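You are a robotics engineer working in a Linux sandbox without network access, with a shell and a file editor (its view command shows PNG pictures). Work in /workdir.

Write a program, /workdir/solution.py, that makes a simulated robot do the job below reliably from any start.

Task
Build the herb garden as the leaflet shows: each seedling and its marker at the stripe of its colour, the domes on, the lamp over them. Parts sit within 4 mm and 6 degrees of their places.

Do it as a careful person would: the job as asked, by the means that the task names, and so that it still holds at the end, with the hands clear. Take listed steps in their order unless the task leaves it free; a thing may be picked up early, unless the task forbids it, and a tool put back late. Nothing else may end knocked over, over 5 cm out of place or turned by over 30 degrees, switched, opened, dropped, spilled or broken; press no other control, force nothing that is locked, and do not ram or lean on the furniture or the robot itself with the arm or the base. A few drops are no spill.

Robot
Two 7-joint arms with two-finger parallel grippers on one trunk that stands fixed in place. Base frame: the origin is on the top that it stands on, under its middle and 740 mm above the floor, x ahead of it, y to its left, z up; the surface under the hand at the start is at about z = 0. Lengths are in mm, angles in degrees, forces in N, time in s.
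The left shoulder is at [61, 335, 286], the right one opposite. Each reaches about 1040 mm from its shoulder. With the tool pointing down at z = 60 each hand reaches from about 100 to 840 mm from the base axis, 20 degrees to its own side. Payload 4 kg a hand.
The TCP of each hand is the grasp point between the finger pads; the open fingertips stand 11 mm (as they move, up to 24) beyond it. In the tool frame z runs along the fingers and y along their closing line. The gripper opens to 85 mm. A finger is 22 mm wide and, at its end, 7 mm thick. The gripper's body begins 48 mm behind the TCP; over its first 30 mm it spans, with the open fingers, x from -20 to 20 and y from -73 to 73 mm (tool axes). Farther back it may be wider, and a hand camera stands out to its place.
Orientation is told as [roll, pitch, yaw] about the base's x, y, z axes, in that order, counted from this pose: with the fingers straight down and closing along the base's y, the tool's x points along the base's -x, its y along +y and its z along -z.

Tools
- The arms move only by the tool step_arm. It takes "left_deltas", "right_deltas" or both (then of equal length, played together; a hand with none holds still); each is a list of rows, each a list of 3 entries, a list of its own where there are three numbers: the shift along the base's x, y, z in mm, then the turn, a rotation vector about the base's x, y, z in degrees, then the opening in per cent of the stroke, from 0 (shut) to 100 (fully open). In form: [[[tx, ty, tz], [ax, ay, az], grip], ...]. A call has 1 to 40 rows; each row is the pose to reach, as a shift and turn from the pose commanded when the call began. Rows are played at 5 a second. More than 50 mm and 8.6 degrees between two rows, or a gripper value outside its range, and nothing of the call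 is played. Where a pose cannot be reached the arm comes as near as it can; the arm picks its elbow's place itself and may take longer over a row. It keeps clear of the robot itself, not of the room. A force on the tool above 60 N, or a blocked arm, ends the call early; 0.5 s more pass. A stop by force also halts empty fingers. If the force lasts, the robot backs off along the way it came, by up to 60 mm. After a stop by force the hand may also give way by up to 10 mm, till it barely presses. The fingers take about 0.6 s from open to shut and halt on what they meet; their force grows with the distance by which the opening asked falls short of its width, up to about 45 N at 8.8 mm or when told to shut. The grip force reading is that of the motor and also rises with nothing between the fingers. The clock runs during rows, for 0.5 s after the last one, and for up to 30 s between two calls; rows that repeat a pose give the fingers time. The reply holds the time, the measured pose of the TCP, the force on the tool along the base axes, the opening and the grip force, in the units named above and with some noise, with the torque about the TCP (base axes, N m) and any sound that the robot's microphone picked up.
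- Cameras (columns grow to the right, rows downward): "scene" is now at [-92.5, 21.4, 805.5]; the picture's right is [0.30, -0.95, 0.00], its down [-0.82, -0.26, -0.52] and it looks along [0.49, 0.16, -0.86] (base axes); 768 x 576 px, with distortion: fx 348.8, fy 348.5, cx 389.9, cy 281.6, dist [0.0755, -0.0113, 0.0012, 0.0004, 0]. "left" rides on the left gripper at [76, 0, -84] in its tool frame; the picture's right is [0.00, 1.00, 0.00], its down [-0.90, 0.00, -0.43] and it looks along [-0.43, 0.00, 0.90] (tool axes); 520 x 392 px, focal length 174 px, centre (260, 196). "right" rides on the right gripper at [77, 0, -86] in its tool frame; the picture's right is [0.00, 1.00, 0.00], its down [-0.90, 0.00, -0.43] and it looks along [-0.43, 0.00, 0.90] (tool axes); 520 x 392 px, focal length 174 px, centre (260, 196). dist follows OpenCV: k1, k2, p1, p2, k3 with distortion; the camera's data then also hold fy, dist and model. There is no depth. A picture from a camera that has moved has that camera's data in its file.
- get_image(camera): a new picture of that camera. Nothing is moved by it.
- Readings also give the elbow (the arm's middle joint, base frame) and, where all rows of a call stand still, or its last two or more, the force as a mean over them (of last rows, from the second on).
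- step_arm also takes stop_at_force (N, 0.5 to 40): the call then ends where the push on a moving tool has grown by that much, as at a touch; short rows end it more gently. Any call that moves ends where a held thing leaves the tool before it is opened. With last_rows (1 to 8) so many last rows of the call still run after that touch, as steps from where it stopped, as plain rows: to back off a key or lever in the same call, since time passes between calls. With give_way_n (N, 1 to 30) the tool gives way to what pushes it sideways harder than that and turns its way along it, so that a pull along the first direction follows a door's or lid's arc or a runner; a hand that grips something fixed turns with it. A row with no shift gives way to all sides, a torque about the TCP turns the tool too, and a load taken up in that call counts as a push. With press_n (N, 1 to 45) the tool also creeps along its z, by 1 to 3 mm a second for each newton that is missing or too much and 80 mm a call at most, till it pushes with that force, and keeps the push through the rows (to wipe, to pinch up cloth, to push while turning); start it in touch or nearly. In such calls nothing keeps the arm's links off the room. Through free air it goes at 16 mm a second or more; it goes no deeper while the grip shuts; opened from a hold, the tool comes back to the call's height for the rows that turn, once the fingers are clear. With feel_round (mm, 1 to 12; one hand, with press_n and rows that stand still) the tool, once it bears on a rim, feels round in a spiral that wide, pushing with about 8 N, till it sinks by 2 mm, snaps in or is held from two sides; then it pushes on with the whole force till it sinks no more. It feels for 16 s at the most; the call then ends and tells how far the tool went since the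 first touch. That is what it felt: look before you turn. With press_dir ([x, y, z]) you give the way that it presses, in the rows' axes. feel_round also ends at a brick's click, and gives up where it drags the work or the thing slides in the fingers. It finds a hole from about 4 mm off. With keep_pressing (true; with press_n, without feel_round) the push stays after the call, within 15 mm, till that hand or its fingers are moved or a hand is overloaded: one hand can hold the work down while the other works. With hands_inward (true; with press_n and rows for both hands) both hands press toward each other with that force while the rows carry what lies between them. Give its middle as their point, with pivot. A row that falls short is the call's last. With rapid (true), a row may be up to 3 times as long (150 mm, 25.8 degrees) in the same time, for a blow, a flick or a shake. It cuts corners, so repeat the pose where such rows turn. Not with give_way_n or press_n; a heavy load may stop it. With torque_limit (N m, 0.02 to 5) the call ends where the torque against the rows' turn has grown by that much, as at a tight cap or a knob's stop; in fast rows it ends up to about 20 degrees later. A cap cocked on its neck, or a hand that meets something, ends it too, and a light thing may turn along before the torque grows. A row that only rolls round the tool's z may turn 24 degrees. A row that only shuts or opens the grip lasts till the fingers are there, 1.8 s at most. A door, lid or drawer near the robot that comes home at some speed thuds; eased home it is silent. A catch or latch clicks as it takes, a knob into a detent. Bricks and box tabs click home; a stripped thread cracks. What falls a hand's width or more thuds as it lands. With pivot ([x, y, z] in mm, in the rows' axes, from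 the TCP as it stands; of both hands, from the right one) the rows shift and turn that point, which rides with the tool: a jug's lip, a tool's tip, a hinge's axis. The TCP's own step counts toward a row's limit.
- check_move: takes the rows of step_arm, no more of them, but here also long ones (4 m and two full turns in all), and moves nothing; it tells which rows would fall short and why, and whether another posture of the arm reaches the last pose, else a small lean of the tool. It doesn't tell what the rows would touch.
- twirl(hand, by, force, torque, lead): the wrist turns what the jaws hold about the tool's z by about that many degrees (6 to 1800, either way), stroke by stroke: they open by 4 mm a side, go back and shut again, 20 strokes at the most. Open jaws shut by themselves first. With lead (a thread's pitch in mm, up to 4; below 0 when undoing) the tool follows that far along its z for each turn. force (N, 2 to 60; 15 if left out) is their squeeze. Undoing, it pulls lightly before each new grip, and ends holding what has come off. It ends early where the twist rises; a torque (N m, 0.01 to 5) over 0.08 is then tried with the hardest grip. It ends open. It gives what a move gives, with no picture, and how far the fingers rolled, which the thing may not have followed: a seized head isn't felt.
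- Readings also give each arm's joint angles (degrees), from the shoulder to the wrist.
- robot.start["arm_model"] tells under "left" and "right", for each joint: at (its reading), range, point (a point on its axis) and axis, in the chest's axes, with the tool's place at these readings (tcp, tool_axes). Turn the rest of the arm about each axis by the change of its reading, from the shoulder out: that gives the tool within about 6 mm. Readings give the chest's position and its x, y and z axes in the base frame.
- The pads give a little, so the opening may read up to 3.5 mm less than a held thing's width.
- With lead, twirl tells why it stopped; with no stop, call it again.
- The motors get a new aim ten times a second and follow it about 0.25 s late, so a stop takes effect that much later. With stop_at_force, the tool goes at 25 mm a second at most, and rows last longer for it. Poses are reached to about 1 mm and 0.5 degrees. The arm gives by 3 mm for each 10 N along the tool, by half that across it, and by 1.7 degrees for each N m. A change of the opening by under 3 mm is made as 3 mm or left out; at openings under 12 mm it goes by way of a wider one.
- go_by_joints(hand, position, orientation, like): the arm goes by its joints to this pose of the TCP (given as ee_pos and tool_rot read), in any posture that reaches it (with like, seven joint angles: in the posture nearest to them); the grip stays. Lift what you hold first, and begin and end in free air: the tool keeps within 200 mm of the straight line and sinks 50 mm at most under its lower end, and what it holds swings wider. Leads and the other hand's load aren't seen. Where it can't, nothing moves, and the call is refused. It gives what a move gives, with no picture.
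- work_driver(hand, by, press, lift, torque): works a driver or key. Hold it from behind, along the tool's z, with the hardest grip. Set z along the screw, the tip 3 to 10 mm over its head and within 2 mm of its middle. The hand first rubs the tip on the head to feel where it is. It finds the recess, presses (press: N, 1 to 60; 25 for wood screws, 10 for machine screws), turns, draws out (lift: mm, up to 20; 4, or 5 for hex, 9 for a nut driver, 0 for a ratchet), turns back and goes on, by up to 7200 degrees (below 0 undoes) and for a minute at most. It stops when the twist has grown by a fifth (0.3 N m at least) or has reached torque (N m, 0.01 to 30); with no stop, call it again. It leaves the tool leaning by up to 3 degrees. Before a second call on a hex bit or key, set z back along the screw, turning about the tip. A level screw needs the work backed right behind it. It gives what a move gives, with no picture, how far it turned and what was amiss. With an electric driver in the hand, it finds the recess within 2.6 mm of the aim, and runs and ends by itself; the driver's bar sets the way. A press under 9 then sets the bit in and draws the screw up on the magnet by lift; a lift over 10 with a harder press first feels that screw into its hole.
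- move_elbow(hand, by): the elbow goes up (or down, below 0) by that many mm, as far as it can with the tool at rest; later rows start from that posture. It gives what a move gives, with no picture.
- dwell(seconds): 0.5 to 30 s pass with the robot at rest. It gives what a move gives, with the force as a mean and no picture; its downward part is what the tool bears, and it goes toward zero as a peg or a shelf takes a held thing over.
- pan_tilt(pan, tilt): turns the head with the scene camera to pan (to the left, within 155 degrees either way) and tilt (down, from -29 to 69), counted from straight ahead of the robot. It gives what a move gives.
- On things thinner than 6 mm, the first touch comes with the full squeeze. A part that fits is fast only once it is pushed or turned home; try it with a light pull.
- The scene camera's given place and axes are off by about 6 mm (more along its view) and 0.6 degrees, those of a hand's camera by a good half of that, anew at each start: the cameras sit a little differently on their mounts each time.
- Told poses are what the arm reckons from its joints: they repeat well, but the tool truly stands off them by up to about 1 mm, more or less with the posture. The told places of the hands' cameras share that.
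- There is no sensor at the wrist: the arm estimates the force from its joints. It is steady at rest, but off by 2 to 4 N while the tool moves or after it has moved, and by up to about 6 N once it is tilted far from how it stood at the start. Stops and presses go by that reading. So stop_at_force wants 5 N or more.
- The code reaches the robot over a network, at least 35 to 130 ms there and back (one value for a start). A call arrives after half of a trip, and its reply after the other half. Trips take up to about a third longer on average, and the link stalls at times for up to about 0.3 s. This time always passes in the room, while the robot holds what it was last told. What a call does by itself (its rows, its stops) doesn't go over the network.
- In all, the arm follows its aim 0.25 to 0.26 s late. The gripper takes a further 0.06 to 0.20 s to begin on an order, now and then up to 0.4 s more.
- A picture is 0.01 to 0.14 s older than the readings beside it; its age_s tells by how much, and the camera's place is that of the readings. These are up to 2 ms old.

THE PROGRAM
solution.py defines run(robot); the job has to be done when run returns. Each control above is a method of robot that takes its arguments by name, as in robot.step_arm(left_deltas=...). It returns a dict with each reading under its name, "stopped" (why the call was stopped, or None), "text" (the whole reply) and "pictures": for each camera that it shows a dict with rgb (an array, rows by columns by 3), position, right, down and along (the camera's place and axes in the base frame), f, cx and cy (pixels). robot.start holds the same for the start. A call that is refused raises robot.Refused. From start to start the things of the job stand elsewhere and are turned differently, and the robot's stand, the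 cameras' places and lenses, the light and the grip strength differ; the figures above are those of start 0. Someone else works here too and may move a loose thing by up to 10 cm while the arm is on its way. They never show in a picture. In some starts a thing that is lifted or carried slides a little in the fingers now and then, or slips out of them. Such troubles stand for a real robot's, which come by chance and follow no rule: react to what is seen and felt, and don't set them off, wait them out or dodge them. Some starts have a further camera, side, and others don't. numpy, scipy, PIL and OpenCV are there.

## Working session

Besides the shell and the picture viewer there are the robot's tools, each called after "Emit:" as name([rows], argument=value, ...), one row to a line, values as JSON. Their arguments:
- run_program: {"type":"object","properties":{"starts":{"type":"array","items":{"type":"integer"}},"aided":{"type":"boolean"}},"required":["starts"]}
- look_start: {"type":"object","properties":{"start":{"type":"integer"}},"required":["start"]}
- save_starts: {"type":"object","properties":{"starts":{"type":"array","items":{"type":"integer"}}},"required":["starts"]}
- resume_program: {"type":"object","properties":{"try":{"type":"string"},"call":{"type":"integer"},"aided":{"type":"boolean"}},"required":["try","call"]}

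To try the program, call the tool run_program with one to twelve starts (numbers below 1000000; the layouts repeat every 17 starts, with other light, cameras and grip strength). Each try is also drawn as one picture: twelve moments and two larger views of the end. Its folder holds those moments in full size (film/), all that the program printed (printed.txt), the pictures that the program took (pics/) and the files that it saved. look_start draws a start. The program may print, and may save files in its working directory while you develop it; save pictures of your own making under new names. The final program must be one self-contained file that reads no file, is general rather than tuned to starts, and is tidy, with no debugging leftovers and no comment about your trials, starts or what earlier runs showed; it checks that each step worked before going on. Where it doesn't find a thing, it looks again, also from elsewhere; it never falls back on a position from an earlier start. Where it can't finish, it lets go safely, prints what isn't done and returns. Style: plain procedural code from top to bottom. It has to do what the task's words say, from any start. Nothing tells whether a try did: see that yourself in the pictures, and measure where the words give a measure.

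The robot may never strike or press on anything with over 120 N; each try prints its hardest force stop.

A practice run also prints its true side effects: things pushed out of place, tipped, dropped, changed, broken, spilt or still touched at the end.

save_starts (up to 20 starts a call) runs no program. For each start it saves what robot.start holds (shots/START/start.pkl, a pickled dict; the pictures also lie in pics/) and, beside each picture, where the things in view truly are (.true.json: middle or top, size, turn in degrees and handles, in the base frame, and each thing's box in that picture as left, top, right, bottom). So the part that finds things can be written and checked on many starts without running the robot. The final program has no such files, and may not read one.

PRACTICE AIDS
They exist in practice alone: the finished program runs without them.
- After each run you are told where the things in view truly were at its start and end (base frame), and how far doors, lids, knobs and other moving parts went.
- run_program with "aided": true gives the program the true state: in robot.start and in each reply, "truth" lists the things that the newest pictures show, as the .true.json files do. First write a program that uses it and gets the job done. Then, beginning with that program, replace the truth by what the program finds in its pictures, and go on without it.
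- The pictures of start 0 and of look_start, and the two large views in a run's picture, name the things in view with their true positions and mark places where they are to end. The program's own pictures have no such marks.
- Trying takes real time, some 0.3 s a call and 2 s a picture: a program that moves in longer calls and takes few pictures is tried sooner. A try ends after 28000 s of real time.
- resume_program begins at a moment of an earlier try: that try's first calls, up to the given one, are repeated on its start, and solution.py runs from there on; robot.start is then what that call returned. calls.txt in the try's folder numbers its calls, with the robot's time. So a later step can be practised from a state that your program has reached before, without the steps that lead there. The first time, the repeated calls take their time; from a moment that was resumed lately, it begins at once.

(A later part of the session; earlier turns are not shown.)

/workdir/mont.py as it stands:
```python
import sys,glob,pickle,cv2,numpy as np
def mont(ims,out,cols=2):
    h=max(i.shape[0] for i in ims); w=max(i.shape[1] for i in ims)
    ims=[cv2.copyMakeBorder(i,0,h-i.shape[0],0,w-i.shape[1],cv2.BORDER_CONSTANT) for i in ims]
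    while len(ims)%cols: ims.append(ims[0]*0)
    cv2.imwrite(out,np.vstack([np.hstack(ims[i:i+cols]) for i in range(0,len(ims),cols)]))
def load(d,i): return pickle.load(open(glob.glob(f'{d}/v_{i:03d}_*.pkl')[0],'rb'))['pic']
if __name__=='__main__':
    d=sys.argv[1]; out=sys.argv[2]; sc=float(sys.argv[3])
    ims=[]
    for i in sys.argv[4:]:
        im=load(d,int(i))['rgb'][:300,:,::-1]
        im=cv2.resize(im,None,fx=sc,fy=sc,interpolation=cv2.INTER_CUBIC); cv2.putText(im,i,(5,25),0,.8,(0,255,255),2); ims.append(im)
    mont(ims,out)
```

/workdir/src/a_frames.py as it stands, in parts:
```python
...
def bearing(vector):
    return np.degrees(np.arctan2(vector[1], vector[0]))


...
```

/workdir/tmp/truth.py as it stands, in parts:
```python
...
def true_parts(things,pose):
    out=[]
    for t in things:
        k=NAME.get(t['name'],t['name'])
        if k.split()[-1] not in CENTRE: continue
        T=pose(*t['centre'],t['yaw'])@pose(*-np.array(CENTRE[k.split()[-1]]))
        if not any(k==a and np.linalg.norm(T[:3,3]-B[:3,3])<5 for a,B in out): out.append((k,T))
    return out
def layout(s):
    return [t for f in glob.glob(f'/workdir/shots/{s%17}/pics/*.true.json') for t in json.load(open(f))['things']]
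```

```bash
cd /workdir; cat tmp/tsurvey.py tmp/truth.py tmp/collect.py
```

```text
import sys,time; sys.path[:0]=['/workdir','/workdir/tmp']
exec(''.join(open(f'src/{f}.py').read() for f in('a_frames','b_models','c_vision')))
from truth import *
from mont import mont
def overlay(view,sc=1.7):
    im=cv2.resize(view['image'][:,:,::-1].astype(np.uint8),None,fx=sc,fy=sc,interpolation=cv2.INTER_CUBIC)
    for n,p in parts.items():
        P,_=visible_edges(view,p['model'],p['pose'],[o for o in parts if o!=n])
        for u in project(view,apply(p['pose'],P)): im[int((u[1]+.5)*sc),int((u[0]+.5)*sc)]=(0,255,0)
    c,_=cv2.findContours(cv2.resize((~view['clear']).astype(np.uint8),None,fx=sc,fy=sc),cv2.RETR_LIST,cv2.CHAIN_APPROX_NONE); cv2.drawContours(im,c,-1,(255,0,255))
    return im
def setup(d):
    parts.clear(); parts['robot']=dict(model=MODELS['robot'],pose=np.eye(4),on=None)
    st=d['start']; tl=lambda h: pose(*st[h+'_ee_pos'],*st[h+'_tool_rot'][::-1])@TOLD_DOWN
    state.update(mount={h:np.eye(4) for h in HANDS},tool_in_camera={h:inverse(told_camera(d['pics'][h]))@tl(h) for h in HANDS},calibrated=False,filled=np.ones(len(GRID),bool))
if __name__=='__main__':
  for f in sys.argv[1:]:
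    s=int(f.split('start')[1].split('/')[0]); d=pickle.load(open(f+'/survey.pkl','rb')); tp=true_parts(layout(s),pose)
    tp.append(('full rack',[T for k,T in tp if k=='chives marker'][0]@pose(z=-8)))
    for use in('high','all'):
        setup(d); t=time.time()
        views=[make_view(v['hand'],v['pic'],v['width']) for v in d['views'] if use=='all' or v['tool'][2,3]>300]
        for v in views: carve(v)
        t1=time.time(); take_stock(views); t2=time.time(); calibrate(views)
        print(s,use,len(views),'times',np.round([t1-t,t2-t1,time.time()-t2],1),[difference(np.eye(4),state['mount'][h]).round(2).tolist() for h in HANDS])
        out=''
        for n,p in parts.items():
            c=[difference(T,p['pose']) for k,T in tp if MODELS[k] is p['model']]
            if n=='robot': continue
            e=min(c,key=lambda e:norm(e[:3])) if c else np.r_[p['pose'][:3,3],0,0,bearing(p['pose'][:,0])]
            out+=f"{n}:{len(p['sightings'])} {e[0]:.1f},{e[1]:.1f}"+(f",{e[5]:.1f}" if n in('tank','deck','lamp','full rack') else '')+' | '
        print('   ',len(parts)-1,out)
    mont([overlay(v) for v in views[:6]],'tmp/a.png')
import json,glob,pickle,numpy as np
NAME={'herb garden tank':'tank','water level float':'float','planting deck':'deck','wick pot':'pot','seedling dome':'dome','lamp post':'post','grow lamp head':'lamp'}
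CENTRE={'tank':(0,12.3,31),'float':(0,0,37),'deck':(0,0,11),'pot':(0,0,26),'dome':(0,0,29.5),'post':(0,0,95),'lamp':(0,29.2,12.5),'seedling':(0,0,40),'marker':(0,0,25)}
def true_parts(things,pose):
    out=[]
    for t in things:
        k=NAME.get(t['name'],t['name'])
        if k.split()[-1] not in CENTRE: continue
        T=pose(*t['centre'],t['yaw'])@pose(*-np.array(CENTRE[k.split()[-1]]))
        if not any(k==a and np.linalg.norm(T[:3,3]-B[:3,3])<5 for a,B in out): out.append((k,T))
    return out
def layout(s):
    return [t for f in glob.glob(f'/workdir/shots/{s%17}/pics/*.true.json') for t in json.load(open(f))['things']]
import pickle
def tool(hand):
    r=state["reply"]; roll,pitch,yaw=r[hand+"_tool_rot"]
    return pose(*r[hand+"_ee_pos"],yaw,pitch,roll)@TOLD_DOWN
def jgo(hand,T):
    e=Rotation.from_matrix((T@TOLD_DOWN)[:3,:3]).as_euler("xyz",degrees=True)
    q=posture(hand,T)[0]
    state["reply"]=r=state["robot"].go_by_joints(hand=hand,position=list(T[:3,3]),orientation=list(e),like=list(q))
    print('J',hand,r['t'],difference(T,tool(hand)).round(1),q.round(),r[hand+'_joint angles'],r['stopped'])
def pgo(hand,T):
    A=tool(hand); a,b=to_polar(hand,A),to_polar(hand,T)
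    for n in range(1,41):
        P=[from_polar(hand,a+(b-a)*i/n) for i in range(n+1)]
        d=np.array([difference(x,y) for x,y in zip(P,P[1:])])
        if norm(d[:,:3]).max()<46 and norm(d[:,3:]).max()<8.2: break
    rows=[[list(difference(A,p)[:3]),list(difference(A,p)[3:]),100] for p in P[1:]+P[-1:]]
    state["reply"]=r=state["robot"].step_arm(**{hand+"_deltas":rows})
    print('P',hand,r['t'],difference(T,tool(hand)).round(1),posture(hand,T)[0].round(),r[hand+'_joint angles'],r['stopped'])
def run(robot):
    state.update(robot=robot,reply=robot.start); out=[]
    def snap(hand):
        p=robot.get_image(camera=hand)['pictures'][hand]
        out.append(dict(hand=hand,pic=p,tool=tool(hand),width=state['reply'][hand+'_grip_width']))
    home=lambda h: from_polar(h,[0,290,330,0,0,0])
    for hand in sorted(HANDS,key=lambda h:SIDE[h]*tool(h)[1,3]): jgo(hand,home(hand))
    tank=[t for t in robot.start['truth'] if 'tank' in t['name']][0]['centre']
    for hand in HANDS:
        s=SIDE[hand]
        for u in ([0,330,330,-s*100,0,0],[-s*40,400,330,0,0,0],[-s*15,450,330,s*100,0,0]):
            pgo(hand,from_polar(hand,u)); snap(hand)
        if s*tank[1]>-50:
            pgo(hand,from_polar(hand,[s*35,400,330,s*20,0,0])); snap(hand)
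        if s*tank[1]>-130:
            T=pose(tank[0],tank[1],330); u=to_polar(hand,T@CAMERA_AHEAD); u[1]=max(u[1],290); u[3]=s*70; pgo(hand,from_polar(hand,u)); u[2]=215; pgo(hand,from_polar(hand,u)); snap(hand)
            u[3]=-s*70; pgo(hand,from_polar(hand,u)); snap(hand); u[2]=330; pgo(hand,from_polar(hand,u))
        pgo(hand,home(hand))
    pickle.dump(dict(views=out,start={k:v for k,v in robot.start.items() if k!='pictures'},pics={h:{k:v for k,v in robot.start['pictures'][h].items() if k!='rgb'} for h in HANDS}),open('survey.pkl','wb'))
```

View /workdir/start0/pics/000_scene.png

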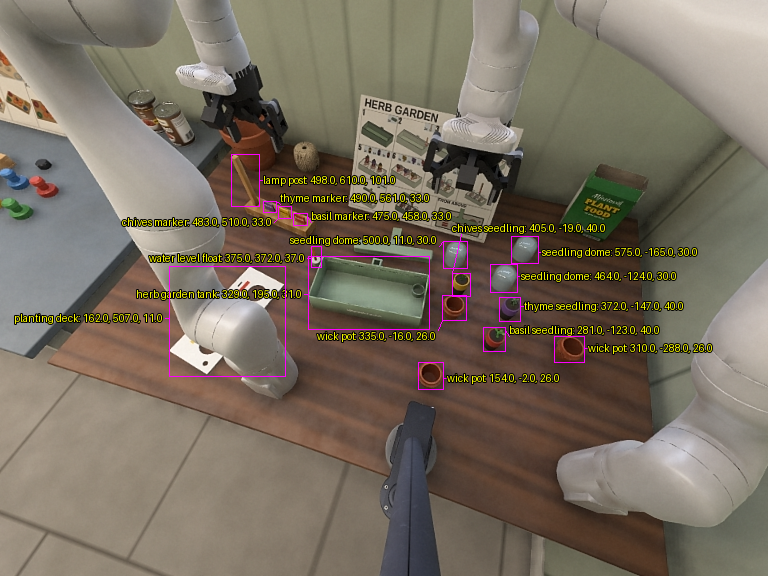

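```bash
cd /workdir; cat mont.py xlib.py; ls runs/007_start1 runs/008_start3 runs/008_start3/pics; cat runs/008_start3/calls.txt | cut -c1-200 | head -30; python3 - <<'E'
import json,glob
t=json.load(open(glob.glob('shots/3/pics/*scene*.true.json')[0]))
for x in t['things']: print({k:v for k,v in x.items()})
E
```

```text
import sys,glob,pickle,cv2,numpy as np
def mont(ims,out,cols=2):
    h=max(i.shape[0] for i in ims); w=max(i.shape[1] for i in ims)
    ims=[cv2.copyMakeBorder(i,0,h-i.shape[0],0,w-i.shape[1],cv2.BORDER_CONSTANT) for i in ims]
    while len(ims)%cols: ims.append(ims[0]*0)
    cv2.imwrite(out,np.vstack([np.hstack(ims[i:i+cols]) for i in range(0,len(ims),cols)]))
def load(d,i): return pickle.load(open(glob.glob(f'{d}/v_{i:03d}_*.pkl')[0],'rb'))['pic']
if __name__=='__main__':
    d=sys.argv[1]; out=sys.argv[2]; sc=float(sys.argv[3])
    ims=[]
    for i in sys.argv[4:]:
        im=load(d,int(i))['rgb'][:300,:,::-1]
        im=cv2.resize(im,None,fx=sc,fy=sc,interpolation=cv2.INTER_CUBIC); cv2.putText(im,i,(5,25),0,.8,(0,255,255),2); ims.append(im)
    mont(ims,out)
import numpy as np, cv2, pickle, time
from scipy.spatial.transform import Rotation as Rot
R0=np.diag([-1.,1.,-1.])
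S={}
def rpy(r,p,y): return Rot.from_euler('xyz',[r,p,y],degrees=True).as_matrix()@R0
def init(robot):
    S['robot']=robot; S['last']=robot.start; S['n']=0
    for h in('left','right'):
        S[h]=[np.array(robot.start[h+'_ee_pos']),rpy(*robot.start[h+'_tool_rot']),min(100,robot.start[h+'_grip_width']/.85)]
def sync(h):
    S[h][0]=np.array(S['last'][h+'_ee_pos']); S[h][1]=rpy(*S['last'][h+'_tool_rot'])
def move(h,p=None,R=None,g=None,step=40,astep=8,hold=0,**kw):
    p0,Ra,g0=S[h]
    p=p0 if p is None else np.array(p,float); R=Ra if R is None else R; g=g0 if g is None else g
    rv=Rot.from_matrix(R@Ra.T).as_rotvec(degrees=True); d=p-p0
    n=max(1,int(np.ceil(max(np.linalg.norm(d)/step,np.linalg.norm(rv)/astep))))
    rows=[[list(d*i/n),list(rv*i/n),g] for i in range(1,n+1)]
    rows+= [rows[-1]]*hold
    r=S['robot'].step_arm(**{h+'_deltas':rows},**kw); S['last']=r
    S[h]=[p,R,g]
    err=np.array(r[h+'_ee_pos'])-p; ae=Rot.from_matrix(rpy(*r[h+'_tool_rot'])@R.T).as_rotvec(degrees=True)
    print(h,'t',r['t'],'to',np.round(p,1),'err',np.round(err,1),np.round(ae,1),'F',r[h+'_wrist_force'],'w',r[h+'_grip_width'],r[h+'_gripper_force'],r[h+'_joint angles'],r['stopped'],list(r.get('pictures',{})))
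    if r['stopped'] or np.linalg.norm(err)>5: sync(h); print(r['text'])
    return r
def snap(cam,tag):
    r=S['robot'].get_image(camera=cam)
    p=r['pictures'][cam]
    pickle.dump({'pic':p,'read':{k:v for k,v in r.items() if k!='pictures'}},open(f'v_{S["n"]:03d}_{tag}.pkl','wb')); S['n']+=1
    return r
CAM=np.array([76.5,0,-85.])
def cam_to(h,c,R,**kw): return move(h,np.array(c)-R@CAM,R,**kw)
runs/007_start1:
calls.txt
film
film.png
pics
printed.txt
solution.py
v_000_pot_pre.pkl
v_001_pot_grasp.pkl
v_002_pot_held.pkl
v_003_pot.pkl
v_004_pot.pkl
v_005_seed_pre.pkl
v_006_seed_grasp.pkl
v_007_seed_held.pkl
v_008_seed.pkl
v_009_dome_pre.pkl
v_010_dome_grasp.pkl
v_011_dome_held.pkl
v_012_dome.pkl
v_013_dome.pkl
v_014_lamp_pre.pkl
v_015_lamp_grasp.pkl
v_016_lamp_held.pkl
v_017_lamp.pkl
v_018_lamp.pkl
v_019_marker_pre.pkl
v_020_marker_grasp.pkl
v_021_marker_held.pkl
v_022_marker.pkl
v_023_marker.pkl

runs/008_start3:
calls.txt
film
film.png
pics
printed.txt
solution.py
survey.pkl

runs/008_start3/pics:
000_left.json
000_left.png
000_right.json
000_right.png
000_scene.json
000_scene.png
006_left.json
006_left.png
009_left.json
009_left.png
011_left.json
011_left.png
015_right.json
015_right.png
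018_right.json
018_right.png
020_right.json
020_right.png
023_right.json
023_right.png
026_right.json
026_right.png
029_right.json
029_right.png
1 7.3 s go_by_joints
2 15.2 s go_by_joints
3 18.6 s step_arm
4 18.7 s get_image
5 21.1 s step_arm
6 21.2 s get_image
7 25.2 s step_arm
8 25.3 s get_image
9 28.3 s step_arm
10 31.7 s step_arm
11 31.8 s get_image
12 34.3 s step_arm
13 34.4 s get_image
14 38.4 s step_arm
15 38.5 s get_image
16 41.2 s step_arm
17 41.4 s get_image
18 44.1 s step_arm
19 45.5 s step_arm
20 45.6 s get_image
21 50.1 s step_arm
22 50.1 s get_image
23 51.5 s step_arm
24 54.8 s step_arm
{'name': 'herb garden tank', 'centre': [300.0, -220.0, 31.0], 'size': [280.0, 150.0, 62.0], 'yaw': 67.0, 'tilt': 0, 'foot_top_z': [0.0, 62.0], 'box': [348, 242, 456, 302]}
{'name': 'water level float', 'centre': [480.0, -36.0, 37.0], 'size': [25.0, 25.0, 74.0], 'yaw': -169.0, 'tilt': 0, 'foot_top_z': [0.0, 74.0], 'box': [315, 233, 325, 251]}
{'name': 'planting deck', 'centre': [240.0, 153.0, 11.0], 'size': [270.0, 115.0, 22.0], 'yaw': -34.0, 'tilt': 0, 'foot_top_z': [0.0, 22.0], 'box': [226, 292, 313, 408]}
{'name': 'wick pot', 'centre': [212.0, -455.0, 26.0], 'size': [56.0, 56.0, 52.0], 'yaw': 44.0, 'tilt': 0, 'foot_top_z': [0.0, 52.0], 'box': [484, 259, 505, 278]}
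{'name': 'basil seedling', 'centre': [305.0, -490.0, 40.0], 'size': [38.0, 38.0, 80.0], 'yaw': -180.0, 'tilt': 0, 'foot_top_z': [0.0, 80.0], 'box': [481, 228, 499, 251]}
{'name': 'basil marker', 'centre': [446.0, 44.0, 33.0], 'size': [34.0, 10.0, 50.0], 'yaw': -104.0, 'tilt': 0, 'foot_top_z': [8.0, 58.0], 'box': [285, 254, 301, 262]}
{'name': 'seedling dome', 'centre': [480.0, -408.0, 30.0], 'size': [57.0, 57.0, 59.0], 'yaw': 62.0, 'tilt': 0, 'foot_top_z': [0.0, 59.0], 'box': [426, 194, 446, 219]}
{'name': 'wick pot', 'centre': [251.0, -576.0, 26.0], 'size': [56.0, 56.0, 52.0], 'yaw': -155.0, 'tilt': 0, 'foot_top_z': [0.0, 52.0], 'box': [515, 236, 524, 257]}
{'name': 'thyme seedling', 'centre': [390.0, -583.0, 40.0], 'size': [38.0, 38.0, 80.0], 'yaw': 53.0, 'tilt': 0, 'foot_top_z': [0.0, 80.0], 'box': [494, 198, 509, 220]}
{'name': 'thyme marker', 'centre': [471.0, 145.0, 33.0], 'size': [34.0, 10.0, 50.0], 'yaw': -104.0, 'tilt': 0, 'foot_top_z': [8.0, 58.0], 'box': [245, 258, 262, 267]}
{'name': 'seedling dome', 'centre': [535.0, -552.0, 30.0], 'size': [57.0, 57.0, 59.0], 'yaw': 32.0, 'tilt': 0, 'foot_top_z': [0.0, 59.0], 'box': [460, 168, 480, 193]}
{'name': 'wick pot', 'centre': [275.0, -707.0, 26.0], 'size': [56.0, 56.0, 52.0], 'yaw': 101.0, 'tilt': 0, 'foot_top_z': [0.0, 52.0], 'box': [569, 219, 573, 230]}
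{'name': 'chives seedling', 'centre': [316.0, -429.0, 40.0], 'size': [38.0, 38.0, 80.0], 'yaw': -16.0, 'tilt': 0, 'foot_top_z': [0.0, 80.0], 'box': [460, 232, 477, 254]}
{'name': 'chives marker', 'centre': [459.0, 95.0, 33.0], 'size': [34.0, 10.0, 50.0], 'yaw': -104.0, 'tilt': 0, 'foot_top_z': [8.0, 58.0], 'box': [265, 255, 281, 264]}
{'name': 'seedling dome', 'centre': [519.0, -715.0, 30.0], 'size': [57.0, 57.0, 59.0], 'yaw': -163.0, 'tilt': 0, 'foot_top_z': [0.0, 59.0]}
{'name': 'lamp post', 'centre': [484.0, 194.0, 101.0], 'size': [14.0, 14.0, 190.0], 'yaw': -104.0, 'tilt': 0, 'foot_top_z': [6.0, 196.0], 'box': [202, 226, 240, 269]}
```

```bash
cd /workdir; grep -n -i "elbow" runs/00[5-7]_start1/solution.py | head -20; grep -n -i -B1 -A2 "^E\|move_elbow\|elb " runs/00[5-7]_start1/printed.txt | cut -c1-260 | head -40; cut -c1-200 runs/008_start3/printed.txt | head -20; grep -n "float\|deck" runs/00[5-6]_start1/solution.py | head; cat runs/008_start3/pics/006_left.json
```

```text
runs/005_start1/solution.py:63:    side = np.cross([0, 0, 1.], a); side /= np.linalg.norm(side); up=np.cross(a,side); e=np.array(r[hand+'_elbow'])-SHOULDER[hand]
runs/005_start1/solution.py:67:    r=S['last']; print('   ',tag,'swivel %.0f'%swivel_of(h,r),r[h+'_elbow'],'wall %.1f'%(time.time()-S['t0']))
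runs/005_start1/solution.py:82:    r=robot.move_elbow(hand='right',by=100); S['last']=r; print(r['text']); rep('right','elbow'); 
runs/006_start1/solution.py:63:    side = np.cross([0, 0, 1.], a); side /= np.linalg.norm(side); up=np.cross(a,side); e=np.array(r[hand+'_elbow'])-SHOULDER[hand]
runs/007_start1/solution.py:63:    side = np.cross([0, 0, 1.], a); side /= np.linalg.norm(side); up=np.cross(a,side); e=np.array(r[hand+'_elbow'])-SHOULDER[hand]
J left 7.3 [ 0.   0.3  0.6  0.3  0.1 -0.1] [ -0.  -2.   0. 105.   0.  78.   0.] [6.7, -2.5, 6.4, 104.6, 0.5, 77.9, -0.3] None
J right 15.2 [ 0.  -0.2  0.3  0.3  0.1  0.1] [  0.  -2.  -0. 105.  -0.  78.  -0.] [9.3, -2.5, 9.4, 104.8, 0.1, 77.9, 0.2] None
P left 18.6 [ 0.3 -0.1 -0.5 -0.   0.4  0.1] [ -0.   3.   0.  99.   0.  78. 100.] [5.6, 3.3, 6.3, 99.0, -0.4, 78.1, 100.6] None
P left 21.1 [-0.6 -0.9  0.   0.2 -0.1  0.1] [40. 12.  0. 88. -0. 79. -0.] [70.1, 13.9, 39.0, 88.9, -8.6, 80.4, 9.4] None
P left 25.2 [0.5 1.3 0.1 0.  0.  0.1] [  15.   19.    0.   79.    0.   82. -100.] [55.6, 28.8, 67.9, 80.2, -26.5, 88.3, -74.7] None
P left 28.3 [-0.3 -0.5 -0.6 -0.2  0.  -0.2] [ -0.  -2.   0. 105.   0.  78.   0.] [60.5, -6.8, 55.2, 106.1, 5.5, 77.9, -6.4] None
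P right 31.7 [ 0.2 -0.2 -0.2  0.  -0.1 -0.2] [  0.   3.  -0.  99.  -0.  78. 100.] [8.4, 2.8, 9.2, 99.5, -0.5, 77.6, 100.7] None
P right 34.3 [-0.6  0.7 -0.1 -0.2 -0.3  0.1] [40. 12. -0. 88. -0. 79. -0.] [72.9, 14.1, 42.6, 89.2, -9.4, 80.2, 10.5] None
P right 38.4 [ 0.5 -0.4  0.   0.   0.   0.1] [  15.   19.   -0.   79.   -0.   82. -100.] [56.7, 30.1, 70.9, 80.2, -28.2, 89.2, -73.0] None
P right 41.2 [-0.9  0.4  0.3 -0.1 -0.1 -0.3] [-35.  12.  -0.  88.  -0.  79. -20.] [11.8, 18.6, 64.8, 89.7, -17.0, 82.4, -1.2] None
P right 44.1 [ 0.2 -0.3 -0.3  0.2 -0.4  0.2] [ 25.  -2.  -0. 105.   0.  78. -70.] [68.8, -4.9, 41.2, 105.9, 3.3, 77.4, -73.6] None
P right 45.5 [ 0.9 -0.1  0.7 -0.1  0.3  0.2] [ 25.   4.  -0. 121.  -0.  55. -70.] [68.1, 5.1, 47.7, 121.4, -4.5, 55.6, -63.2] None
P right 50.1 [-0.3  0.5 -0.6  0.1  0.   0.1] [ 25.   4.  -0. 121.  -0.  55.  70.] [53.1, 4.3, 30.9, 121.5, -2.8, 54.9, 74.1] None
P right 51.5 [-0.5  0.1 -0.1  0.1  0.  -0. ] [ 25.  -2.  -0. 105.   0.  78.  70.] [53.9, -3.6, 27.8, 105.5, 1.6, 77.7, 68.2] None
P right 54.8 [-0.1 -0.9 -0.1  0.   0.4 -0.3] [  0.  -2.  -0. 105.  -0.  78.  -0.] [35.7, -3.6, 34.1, 105.3, 2.0, 78.1, -2.4] None
runs/005_start1/solution.py:14:    p=p0 if p is None else np.array(p,float); R=Ra if R is None else R; g=g0 if g is None else g
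runs/005_start1/solution.py:69:    q,e=posture(h,np.array(p,float),R,sw)
runs/005_start1/solution.py:72:    S['last']=r; S[h][0]=np.array(p,float); S[h][1]=R
runs/006_start1/solution.py:14:    p=p0 if p is None else np.array(p,float); R=Ra if R is None else R; g=g0 if g is None else g
runs/006_start1/solution.py:67:    q,e=posture(h,np.array(p,float),R,sw)
runs/006_start1/solution.py:70:    S['last']=r; S[h][0]=np.array(p,float); S[h][1]=R
runs/006_start1/solution.py:77:    h='left'; p=np.array(p,float); R=rpy(0,0,yaw)
runs/006_start1/solution.py:106:    show('float',[487,355,84],63,30,0,48,(144,))
{"position": [377.4, 254.9, 415.8], "right": [-0.9855, 0.1693, 0.0078], "down": [0.1563, 0.8903, 0.4278], "along": [0.0655, 0.4229, -0.9038], "f": 174.0, "cx": 260.0, "cy": 196.0, "age_s": 0.042}
```

```bash
cd /workdir; python3 - <<'E'
import sys,pickle; sys.path[:0]=['/workdir','/workdir/tmp']
exec(open('src/a_frames.py').read())
from truth import *
for s in range(17):
    tp=true_parts(layout(s),pose); st=pickle.load(open(f'shots/{s}/start.pkl','rb'))
    print(s,'L',np.round(st['left_ee_pos']).astype(int).tolist(),'R',np.round(st['right_ee_pos']).astype(int).tolist(),' '.join(f"{k[:2]+k.split()[-1][:1] if ' ' in k else k}({T[0,3]:.0f},{T[1,3]:.0f}"+(f",{bearing(T[:,0]):.0f})" if k in('tank','deck','lamp','post') else ')') for k,T in sorted(tp,key=lambda a:a[0]) if k not in('basil marker','thyme marker')))
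E
```

```text
0 L [424, 462, 331] R [375, 29, 369] bas(281,-123) chm(483,510) chs(405,-19) deck(162,507,168) dome(500,11) dome(464,-124) dome(575,-165) float(375,372) post(498,610,-99) pot(335,-16) pot(154,-2) pot(310,-288) tank(317,194,-85) ths(372,-147)
1 L [445, 114, 290] R [476, -262, 307] bas(285,-283) chm(377,259) chs(353,-274) deck(200,274,-96) dome(456,-214) dome(438,-328) dome(312,-522) float(487,355) post(423,349,-117) pot(215,-367) pot(586,-346) pot(554,-464) tank(252,-53,-104) ths(328,-396)
2 L [469, 415, 341] R [376, -6, 336] bas(353,-194) chm(518,391) chs(119,-2) deck(144,460,6) dome(365,-100) dome(551,-216) dome(425,-313) float(313,23) post(566,480,-118) pot(202,-428) pot(216,-86) pot(516,-415) tank(192,169,169) ths(195,-211)
3 L [456, -60, 371] R [449, -519, 292] bas(305,-490) chm(459,95) chs(316,-429) deck(240,153,-34) dome(480,-408) dome(535,-552) dome(519,-715) float(480,-36) post(484,194,-104) pot(212,-455) pot(251,-576) pot(275,-707) tank(311,-225,67) ths(390,-583)
4 L [416, 195, 288] R [430, -164, 298] bas(371,-363) chm(509,202) chs(388,-211) deck(302,349,108) dome(490,-263) dome(651,-351) dome(593,-457) float(160,59) post(505,304,-88) pot(183,-118) pot(270,-287) pot(306,-461) tank(315,-23,-90) ths(287,-550)
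5 L [367, 84, 328] R [486, -245, 306] bas(211,-227) chm(317,290) chs(231,-310) deck(198,281,-92) dome(356,-232) dome(348,-330) dome(472,-373) float(-13,177) post(324,392,-94) pot(360,-471) pot(23,-427) pot(50,-204) tank(225,-32,-82) ths(259,-378)
6 L [458, -45, 372] R [393, -500, 346] bas(206,-533) chm(492,73) chs(344,-422) deck(195,86,-105) dome(504,-332) dome(362,-524) dome(529,-682) float(403,-13) post(472,173,-79) pot(174,-367) pot(458,-541) pot(357,-653) tank(333,-222,-89) ths(432,-652)
7 L [382, 498, 358] R [376, 19, 300] bas(349,-119) chm(473,513) chs(358,-30) deck(206,550,60) dome(483,-25) dome(442,-117) dome(548,-183) float(653,473) post(481,615,-94) pot(144,-8) pot(116,-182) pot(213,-115) tank(262,197,64) ths(312,-239)
8 L [452, 303, 287] R [440, -136, 346] bas(396,-285) chm(405,344) chs(281,-102) deck(251,466,-111) dome(397,-182) dome(499,-129) dome(552,-261) float(334,277) post(399,446,-87) pot(208,-352) pot(187,-69) pot(311,-301) tank(320,80,-90) ths(440,-401)
9 L [456, -56, 371] R [402, -432, 290] bas(323,-514) chm(452,96) chs(348,-382) deck(232,143,47) dome(522,-368) dome(443,-527) dome(484,-647) float(558,4) post(451,198,-89) pot(201,-395) pot(576,-578) pot(170,-496) tank(299,-182,-95) ths(347,-586)
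10 L [432, 616, 263] R [453, 84, 322] bas(388,-85) chm(507,497) chs(283,-31) deck(322,487,-98) dome(515,-28) dome(490,-125) dome(353,-202) lamp(477,230,-86) post(469,592,-68) pot(141,21) pot(133,-127) pot(229,-219) tank(319,174,-94) ths(281,-119)
11 L [422, 623, 286] R [376, 4, 301] bas(266,-82) chm(391,551) chs(387,-37) deck(103,483,176) dome(478,14) dome(358,-153) dome(470,-153) float(441,357) post(390,653,-89) pot(95,6) pot(60,-131) pot(180,-146) tank(211,227,-95) ths(298,-272)
12 L [473, 583, 290] R [375, 32, 344] bas(275,-113) chm(498,430) chs(349,8) deck(229,565,22) dome(501,28) dome(522,-65) dome(532,-245) float(174,228) post(477,530,-79) pot(106,55) pot(359,-271) pot(251,-270) tank(326,202,-85) ths(405,-94)
13 L [448, 308, 283] R [368, -76, 359] bas(335,-211) chm(475,343) chs(489,-42) deck(296,477,-113) dome(463,-121) dome(570,-249) dome(344,-398) float(613,478) post(465,445,-84) pot(153,-240) pot(313,-123) pot(518,-404) tank(284,96,-97) ths(424,-265)
14 L [536, 90, 290] R [434, -327, 308] bas(237,-380) chm(418,218) chs(320,-347) deck(263,180,-89) dome(424,-274) dome(456,-376) dome(372,-562) float(86,178) post(445,317,-105) pot(99,-41) pot(627,-463) pot(78,-185) tank(279,-133,-89) ths(308,-419)
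15 L [393, 239, 340] R [450, -96, 279] bas(243,-223) chm(415,382) chs(433,-54) deck(204,404,82) dome(513,-75) dome(353,-154) dome(481,-276) float(556,310) post(440,481,-105) pot(165,-383) pot(96,-16) pot(351,-371) tank(296,85,-93) ths(337,-270)
16 L [460, -5, 371] R [504, -487, 292] bas(341,-515) chm(451,124) chs(446,-383) deck(211,118,-45) dome(535,-374) dome(482,-539) dome(574,-682) float(531,8) lamp(446,-133,-92) post(449,226,-89) pot(248,-436) pot(598,-509) tank(278,-196,-80) ths(497,-612)
```

```bash
cd /workdir; sed -n 72,100p runs/005_start1/solution.py; cut -c1-330 runs/005_start1/printed.txt | head -60
```

```text
    S['last']=r; S[h][0]=np.array(p,float); S[h][1]=R
    print('J',h,r['t'],np.round(np.array(r[h+'_ee_pos'])-p,1),np.round(q),r[h+'_joint angles'],r['stopped']); rep(h,'J')
    return r
def run(robot):
    init(robot); S['t0']=time.time()
    rep('left','');rep('right','')
    r=jgo('left',[380,500,330],rpy(0,0,0+60)); print(r['text'])
    jgo('right',[400,-350,300],rpy(0,0,-90))
    for p,y in(([400,-350,150],-90),([300,-50,200],-90),([300,-50,150],-150),([350,-600,200],-150),([550,-400,150],-180),([300,-100,200],-240),([300,-100,200],-100),([300,-100,200],20),([350,-400,200],-30),([350,-400,200],-180)):
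        move('right',p,rpy(0,0,y)); rep('right','')
    r=robot.move_elbow(hand='right',by=100); S['last']=r; print(r['text']); rep('right','elbow'); 
    for i in range(8):
        move('right',S['right'][0]+[0.5,-0.3,0]);
    for i in range(3):
        move('right',S['right'][0]+[0,0,0],hold=2);
    for i in range(3):
        move('right',S['right'][0]+[20,10,-10],hold=3);
    move('right',S['right'][0],rpy(0,0,-179.7));move('right',S['right'][0],rpy(0,0,-179.4));move('right',S['right'][0],rpy(0,0,-179.1))
    r=robot.check_move(right_deltas=[[[-200,0,0],[0,0,0],100],[[-300,0,-100],[0,0,0],100]]); print({k:v for k,v in r.items() if k!='truth'})
    r=robot.check_move(right_deltas=[[[-20,0,0],[0,0,0],100]]); print({k:v for k,v in r.items() if k!='truth'})
    jgo('left',[400,300,300],rpy(0,0,90))
    for p,y in(([400,300,250],90),([300,50,200],90),([300,50,150],150),([250,600,200],150),([550,200,250],180),([300,100,200],240),([300,100,200],100)):
        move('left',p,rpy(0,0,y)); rep('left','')
    for g in (50,20,10,5,0,7,12,30,100):
        move('left',g=g); snap('left','g%d'%g)
    rep('left','')
     swivel 17 [220.1, 320.2, 674.9] wall 0.0
     swivel -41 [238.0, -466.1, 641.9] wall 0.0
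J left 2.3 [-0.6  0.1  0.4] [-28.   7.   0.  94.  -0.  78. 148.] [-29.4, 7.4, -1.3, 94.1, 0.2, 78.4, 148.2] None
    J swivel 1 [104.9, 361.0, 702.9] wall 2.4
t: 2.3
left_ee_pos: [379.4, 500.1, 330.4]
left_tool_rot: [0.0, 0.0, 59.9]
left_wrist_force: [1.0, -0.2, 0.4]
left_moment: [-0.11, -0.18, 0.11]
left_grip_width: 85.2
left_gripper_force: 0.1
left_joint angles: [-29.4, 7.4, -1.3, 94.1, 0.2, 78.4, 148.2]
left_elbow: [104.9, 361.0, 702.9]
right_ee_pos: [476.3, -261.5, 306.8]
right_tool_rot: [0.0, 0.0, 0.1]
right_wrist_force: [0.1, 0.0, 0.0]
right_moment: [0.02, 0.02, -0.01]
right_grip_width: 85.2
right_gripper_force: 0.0
right_joint angles: [-34.7, 33.0, -73.9, 86.1, 31.7, 84.7, 140.5]
right_elbow: [238.0, -466.1, 641.9]
chest position: [0.0, -0.1, 285.8]
chest axes: [[1.0, 0.0001, 0.0], [-0.0001, 1.0, 0.0], [0.0, 0.0, 1.0]]
head pan, tilt: [-6.1, 60.7]
J right 6.3 [-0.3  0.  -0.2] [ -3.   6.  -0. 102.   0.  72.  93.] [-6.8, 5.6, -3.4, 102.0, 0.2, 72.3, 93.4] None
    J swivel -2 [99.8, -340.0, 705.0] wall 5.9
right t 7.8 to [ 400. -350.  150.] err [ 0.  -0.1  0.5] [ 0.1 -0.1  0.1] F [-0.3, 1.2, 0.5] w 85.2 0.1 [-3.9, 17.1, -0.2, 119.4, -0.1, 43.4, 93.9] None []
     swivel -1 [183.0, -343.9, 687.9] wall 8.1
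right t 10.2 to [300. -50. 200.] err [-0.3 -0.2 -0.6] [ 0.  -0.1  0.1] F [-0.3, 0.1, -0.1] w 85.2 0.1 [37.8, 16.2, -14.4, 109.6, 5.0, 54.7, 35.6] None []
     swivel -6 [155.2, -263.1, 690.1] wall 10.4
right t 12.4 to [300. -50. 150.] err [ 0.3  0.2 -0.1] [-0.   0.1  0. ] F [-1.8, 1.1, 0.8] w 85.2 0.1 [49.7, 20.3, 0.7, 114.4, -0.4, 45.4, -18.8] None []
     swivel -1 [158.0, -222.0, 681.0] wall 12.2
right t 16.4 to [ 350. -600.  200.] err [ 0.2  0.9 -0.2] [-0.   0.1  0. ] F [-0.2, -0.1, 0.2] w 85.2 0.0 [-21.6, 19.7, 28.2, 105.9, -10.8, 57.2, 84.4] None []
     swivel 10 [192.3, -389.0, 680.9] wall 16.3
right t 18.7 to [ 550. -400.  150.] err [ 0.1  2.4 -0.5] [-0.1  0.2  0.1] F [-1.9, 0.8, -0.1] w 85.2 0.2 [10.3, 35.8, 29.3, 90.9, -19.4, 58.6, 24.6] None []
     swivel 17 [306.1, -290.9, 625.2] wall 18.2
right t 22.1 to [ 300. -100.  200.] err [ 0.   0.  -0.1] [ 0.1 -0.2 -0. ] F [-0.1, -0.6, -0.5] w 85.2 0.1 [98.2, 19.5, 70.1, 117.6, -22.0, 57.3, -76.9] None []
     swivel 22 [49.0, -184.2, 680.1] wall 21.9
right t 26.2 to [ 300. -100.  200.] err [0. 0. 0.] [ 0.   0.  -0.1] F [-1.1, -0.4, 0.6] w 85.2 0.2 [74.0, 12.1, 36.3, 116.8, -8.9, 53.8, 46.9] None []
     swivel 8 [91.9, -243.2, 695.8] wall 25.6
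right t 29.8 to [ 300. -100.  200.] err [ 0.5 -0.4 -0.2] [-0.  -0.2  0.2] F [-1.3, 0.0, -1.3] w 85.2 0.1 [55.9, 10.9, 14.5, 116.4, -3.3, 52.9, 160.6] None []
     swivel 2 [109.9, -266.1, 699.0] wall 29.6
right t 32.6 to [ 350. -400.  200.] err [0.1 0.9 0.1] [-0.2  0.2  0. ] F [0.6, 0.3, 0.9] w 85.2 0.0 [25.4, 7.8, 43.8, 122.2, -6.5, 52.5, 172.1] None []
     swivel 6 [118.8, -310.0, 702.0] wall 32.0
right t 37.0 to [ 350. -400.  200.] err [0.1 0.5 0.1] [ 0.1  0.1 -0. ] F [-0.2, 0.5, -0.2] w 85.2 0.1 [47.7, 13.5, 73.6, 122.7, -16.1, 54.7, 35.0] None []
     swivel 17 [138.0, -259.1, 692.9] wall 36.4
t: 38.2
left_ee_pos: [379.5, 499.7, 330.0]
left_tool_rot: [0.0, 0.1, 59.9]
left_wrist_force: [0.1, 0.1, 1.1]
left_moment: [0.0, -0.26, 0.14]
left_grip_width: 85.2
left_gripper_force: 0.1
left_joint angles: [-29.4, 7.5, -1.3, 94.2, 0.1, 78.4, 148.2]
left_elbow: [104.9, 361.0, 702.9]
right_ee_pos: [350.1, -399.3, 199.9]
right_tool_rot: [-0.1, 0.0, 179.9]
right_wrist_force: [0.3, 0.0, -0.1]
right_moment: [-0.1, 0.0, 0.25]
right_grip_width: 85.2
```

```bash
cd /workdir; cut -c1-230 runs/005_start1/printed.txt | sed -n 60,112p
```

```text
right_grip_width: 85.2
right_gripper_force: 0.1
right_joint angles: [41.9, 10.8, 64.9, 122.6, -12.3, 53.5, 29.9]
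right_elbow: [128.8, -280.0, 698.0]
right hand out of reach, approached as far as the arm can: row 1
chest position: [0.0, -0.1, 285.8]
chest axes: [[1.0, 0.0, 0.0], [0.0, 1.0, 0.0], [0.0, 0.0, 1.0]]
head pan, tilt: [-6.1, 60.7]
    elbow swivel 12 [128.8, -280.0, 698.0] wall 37.5
right t 39.0 to [ 350.5 -400.3  200. ] err [0.5 0.7 0. ] [ 0.1  0.1 -0.1] F [-0.2, 0.2, 0.2] w 85.2 0.1 [41.7, 11.0, 64.8, 122.4, -12.5, 53.6, 30.1] None []
right t 39.8 to [ 351.  -400.6  200. ] err [0. 1. 0.] [ 0.1  0.1 -0. ] F [-0.2, 0.4, 0.0] w 85.2 0.1 [41.7, 11.0, 64.8, 122.4, -12.5, 53.6, 30.1] None []
right t 40.5 to [ 351.5 -400.9  200. ] err [ 0.5  0.2 -0.3] [ 0.1  0.1 -0. ] F [0.0, 0.7, -0.2] w 85.2 0.1 [41.3, 11.3, 64.7, 122.3, -12.8, 53.7, 30.6] None []
right t 41.3 to [ 352.  -401.2  200. ] err [ 0.   0.6 -0.3] [ 0.1  0.1 -0. ] F [0.0, 0.6, -0.1] w 85.2 0.2 [41.3, 11.3, 64.7, 122.3, -12.8, 53.7, 30.5] None []
right t 42.0 to [ 352.5 -401.5  200. ] err [0.4 0.8 0. ] [ 0.1  0.1 -0. ] F [-0.1, 0.6, -0.2] w 85.2 0.0 [41.1, 11.5, 64.6, 122.1, -13.0, 53.7, 30.7] None []
right t 42.7 to [ 353.  -401.8  200. ] err [ 0.   1.2 -0.1] [ 0.1  0.1 -0. ] F [-0.2, 0.7, -0.4] w 85.2 0.1 [41.1, 11.5, 64.6, 122.1, -13.0, 53.7, 30.7] None []
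right t 43.5 to [ 353.5 -402.1  200. ] err [ 0.1  0.3 -0.1] [ 0.1  0.1 -0.1] F [-0.5, 0.8, -0.2] w 85.2 0.1 [40.7, 11.7, 64.5, 121.9, -13.2, 53.8, 31.1] None []
right t 44.2 to [ 354.  -402.4  200. ] err [-0.4  0.7 -0.1] [ 0.1  0.1 -0. ] F [-0.3, 0.7, -0.3] w 85.2 0.1 [40.7, 11.7, 64.5, 122.0, -13.2, 53.8, 31.1] None []
right t 45.3 to [ 354.  -402.4  200. ] err [-0.4  0.7 -0.1] [ 0.1  0.1 -0. ] F [-0.3, 0.6, -0.4] w 85.2 0.1 [40.7, 11.7, 64.5, 122.0, -13.2, 53.8, 31.1] None []
right t 46.5 to [ 354.  -402.4  200. ] err [-0.4  0.7 -0.1] [ 0.1  0.1 -0. ] F [-0.2, 0.6, -0.4] w 85.2 0.1 [40.7, 11.7, 64.5, 122.0, -13.2, 53.8, 31.1] None []
right t 47.6 to [ 354.  -402.4  200. ] err [-0.4  0.7 -0.1] [ 0.1  0.1 -0. ] F [-0.4, 0.8, -0.4] w 85.2 0.0 [40.7, 11.7, 64.5, 122.0, -13.2, 53.8, 31.1] None []
right t 49.7 to [ 374.  -392.4  190. ] err [0.7 0.1 0.2] [ 0.1  0.1 -0.1] F [-0.7, -0.3, 0.8] w 85.2 0.1 [38.3, 16.1, 61.5, 120.1, -17.7, 53.5, 33.1] None []
right t 51.0 to [ 394.  -382.4  180. ] err [ 0.3  0.  -0.3] [ 0.1  0.1 -0. ] F [-1.0, 0.2, 0.3] w 85.2 0.2 [36.6, 19.8, 58.8, 118.3, -21.3, 53.2, 33.8] None []
right t 52.4 to [ 414.  -372.4  170. ] err [-0.3  0.2 -0.3] [ 0.1  0.1 -0.1] F [-0.6, -0.8, 0.9] w 85.2 0.1 [35.2, 23.2, 56.3, 116.2, -24.3, 53.1, 34.0] None []
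right t 53.3 to [ 414.  -372.4  170. ] err [0.9 0.  0.4] [0.1 0.1 0.2] F [-0.6, -0.1, 0.1] w 85.2 0.0 [35.1, 23.1, 56.1, 116.0, -24.2, 53.2, 34.4] None []
right t 54.0 to [ 414.  -372.4  170. ] err [ 0.8 -0.1  0.4] [ 0.1  0.1 -0.2] F [-0.5, -0.3, -0.1] w 85.2 0.0 [35.1, 23.1, 56.2, 116.0, -24.2, 53.2, 34.4] None []
right t 54.7 to [ 414.  -372.4  170. ] err [ 0.7 -0.1  0.3] [0.1 0.1 0.1] F [-0.7, -0.2, 0.4] w 85.2 0.1 [34.9, 23.1, 56.0, 116.1, -24.1, 53.2, 34.8] None []
{'stopped': None, 'text': 'right hand would fall short: row 2 (row 2: joint 4 at its end (1 is at the shoulder); short by 139.0 mm and 0.0 degrees; no clear posture reaches the last pose from here)', 'right hand would fall short':
{'stopped': None, 'text': 'every row is in reach', 'every row is in reach': '', 'pictures': {}}
J left 58.7 [-0.3 -0.2 -0.6] [  5.   6.  -0. 102.   0.  72.  85.] [4.0, 5.7, -0.9, 102.0, 0.0, 72.3, 85.1] None
    J swivel 1 [101.9, 332.0, 705.2] wall 60.0
left t 59.6 to [400. 300. 250.] err [ 0.3 -0.4  0. ] [-0.1  0.1  0.1] F [-0.5, 0.6, 2.5] w 85.2 0.0 [3.8, 8.5, -1.1, 108.5, 0.1, 63.1, 85.0] None []
     swivel 1 [122.1, 330.8, 702.0] wall 60.9
left t 61.7 to [300.  50. 200.] err [-1.   0.1 -0.1] [0. 0. 0.] F [-0.8, -0.7, -0.8] w 85.2 0.1 [36.1, 16.5, -16.6, 109.5, 5.7, 54.9, 34.6] None []
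     swivel 6 [158.0, 265.1, 690.1] wall 63.0
left t 63.9 to [300.  50. 150.] err [ 0.3 -0.4 -0.7] [0.  0.  0.1] F [-2.3, 0.1, 1.1] w 85.2 0.1 [46.6, 20.4, -3.4, 114.4, 1.7, 45.2, -21.0] None []
     swivel 2 [165.0, 226.8, 680.1] wall 65.8
left t 67.9 to [250. 600. 200.] err [ 0.6 -0.5  0. ] [ 0.   0.  -0.1] F [-0.5, 0.6, 0.1] w 85.2 0.0 [-18.6, 12.6, 43.6, 117.3, -10.8, 54.0, 97.9] None []
     swivel -10 [149.0, 367.2, 696.0] wall 69.5
left t 71.8 to [550. 200. 250.] err [-0.8  1.4  0.3] [ 0.1  0.1 -0.3] F [-0.2, -2.1, 0.1] w 85.2 0.1 [32.7, 31.0, 30.3, 78.6, -15.5, 74.7, -1.6] None []
     swivel -16 [248.0, 217.1, 645.1] wall 73.9
left t 74.8 to [300. 100. 200.] err [ 0.4 -0.1  0. ] [-0.   0.1 -0. ] F [0.0, 0.9, 0.2] w 85.2 0.0 [90.5, 15.9, 58.3, 117.1, -16.5, 55.6, -83.6] None []
     swivel -16 [67.1, 210.1, 688.9] wall 77.4
left t 79.0 to [300. 100. 200.] err [ 0.3  0.  -0.1] [ 0.  -0.2 -0.1] F [-1.1, 0.8, 0.1] w 85.2 0.0 [66.2, 11.4, 26.7, 116.6, -6.2, 53.2, 43.8] None []
     swivel -5 [99.9, 254.1, 697.9] wall 82.9
left t 80.3 to [300. 100. 200.] err [ 0.4 -0.1  0. ] [ 0.  -0.2 -0. ] F [-1.0, 0.8, 0.2] w 42.8 0.0 [66.2, 11.4, 26.7, 116.6, -6.3, 53.2, 43.8] None []
left t 81.5 to [300. 100. 200.] err [ 0.4 -0.1  0. ] [ 0.  -0.2 -0. ] F [-1.2, 0.7, 0.1] w 16.8 0.0 [66.2, 11.4, 26.7, 116.6, -6.3, 53.2, 43.8] None []
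left t 82.5 to [300. 100. 200.] err [ 0.4 -0.1 -0.1] [ 0.  -0.2 -0. ] F [-1.1, 0.8, 0.1] w 9.2 0.1 [66.2, 11.4, 26.7, 116.6, -6.3, 53.2, 43.8] None []
left t 83.6 to [300. 100. 200.] err [ 0.4 -0.1 -0.1] [ 0.  -0.2 -0. ] F [-1.1, 0.7, 0.1] w 3.6 0.0 [66.2, 11.4, 26.7, 116.6, -6.3, 53.2, 43.8] None []
left t 84.9 to [300. 100. 200.] err [ 0.4 -0.1 -0.1] [ 0.  -0.2 -0. ] F [-1.1, 0.8, 0.2] w 0.0 23.4 [66.2, 11.4, 26.7, 116.6, -6.3, 53.2, 43.8] None []
left t 85.9 to [300. 100. 200.] err [ 0.4  0.  -0.2] [ 0.  -0.1  0. ] F [-1.1, 0.7, 0.1] w 6.0 0.0 [66.2, 11.4, 26.7, 116.6, -6.3, 53.2, 43.8] None []
left t 86.9 to [300. 100. 200.] err [ 0.4  0.  -0.2] [ 0.  -0.1  0. ] F [-1.1, 0.8, 0.2] w 10.0 0.0 [66.2, 11.4, 26.7, 116.7, -6.3, 53.2, 43.8] None []
left t 87.8 to [300. 100. 200.] err [ 0.4  0.  -0.2] [ 0.  -0.2 -0. ] F [-1.1, 0.8, 0.2] w 26.0 0.0 [66.2, 11.4, 26.7, 116.7, -6.3, 53.2, 43.8] None []
left t 89.2 to [300. 100. 200.] err [ 0.4  0.  -0.3] [ 0.  -0.1  0. ] F [-1.0, 0.8, 0.2] w 85.2 0.1 [66.2, 11.4, 26.7, 116.7, -6.3, 53.2, 43.8] None []
```

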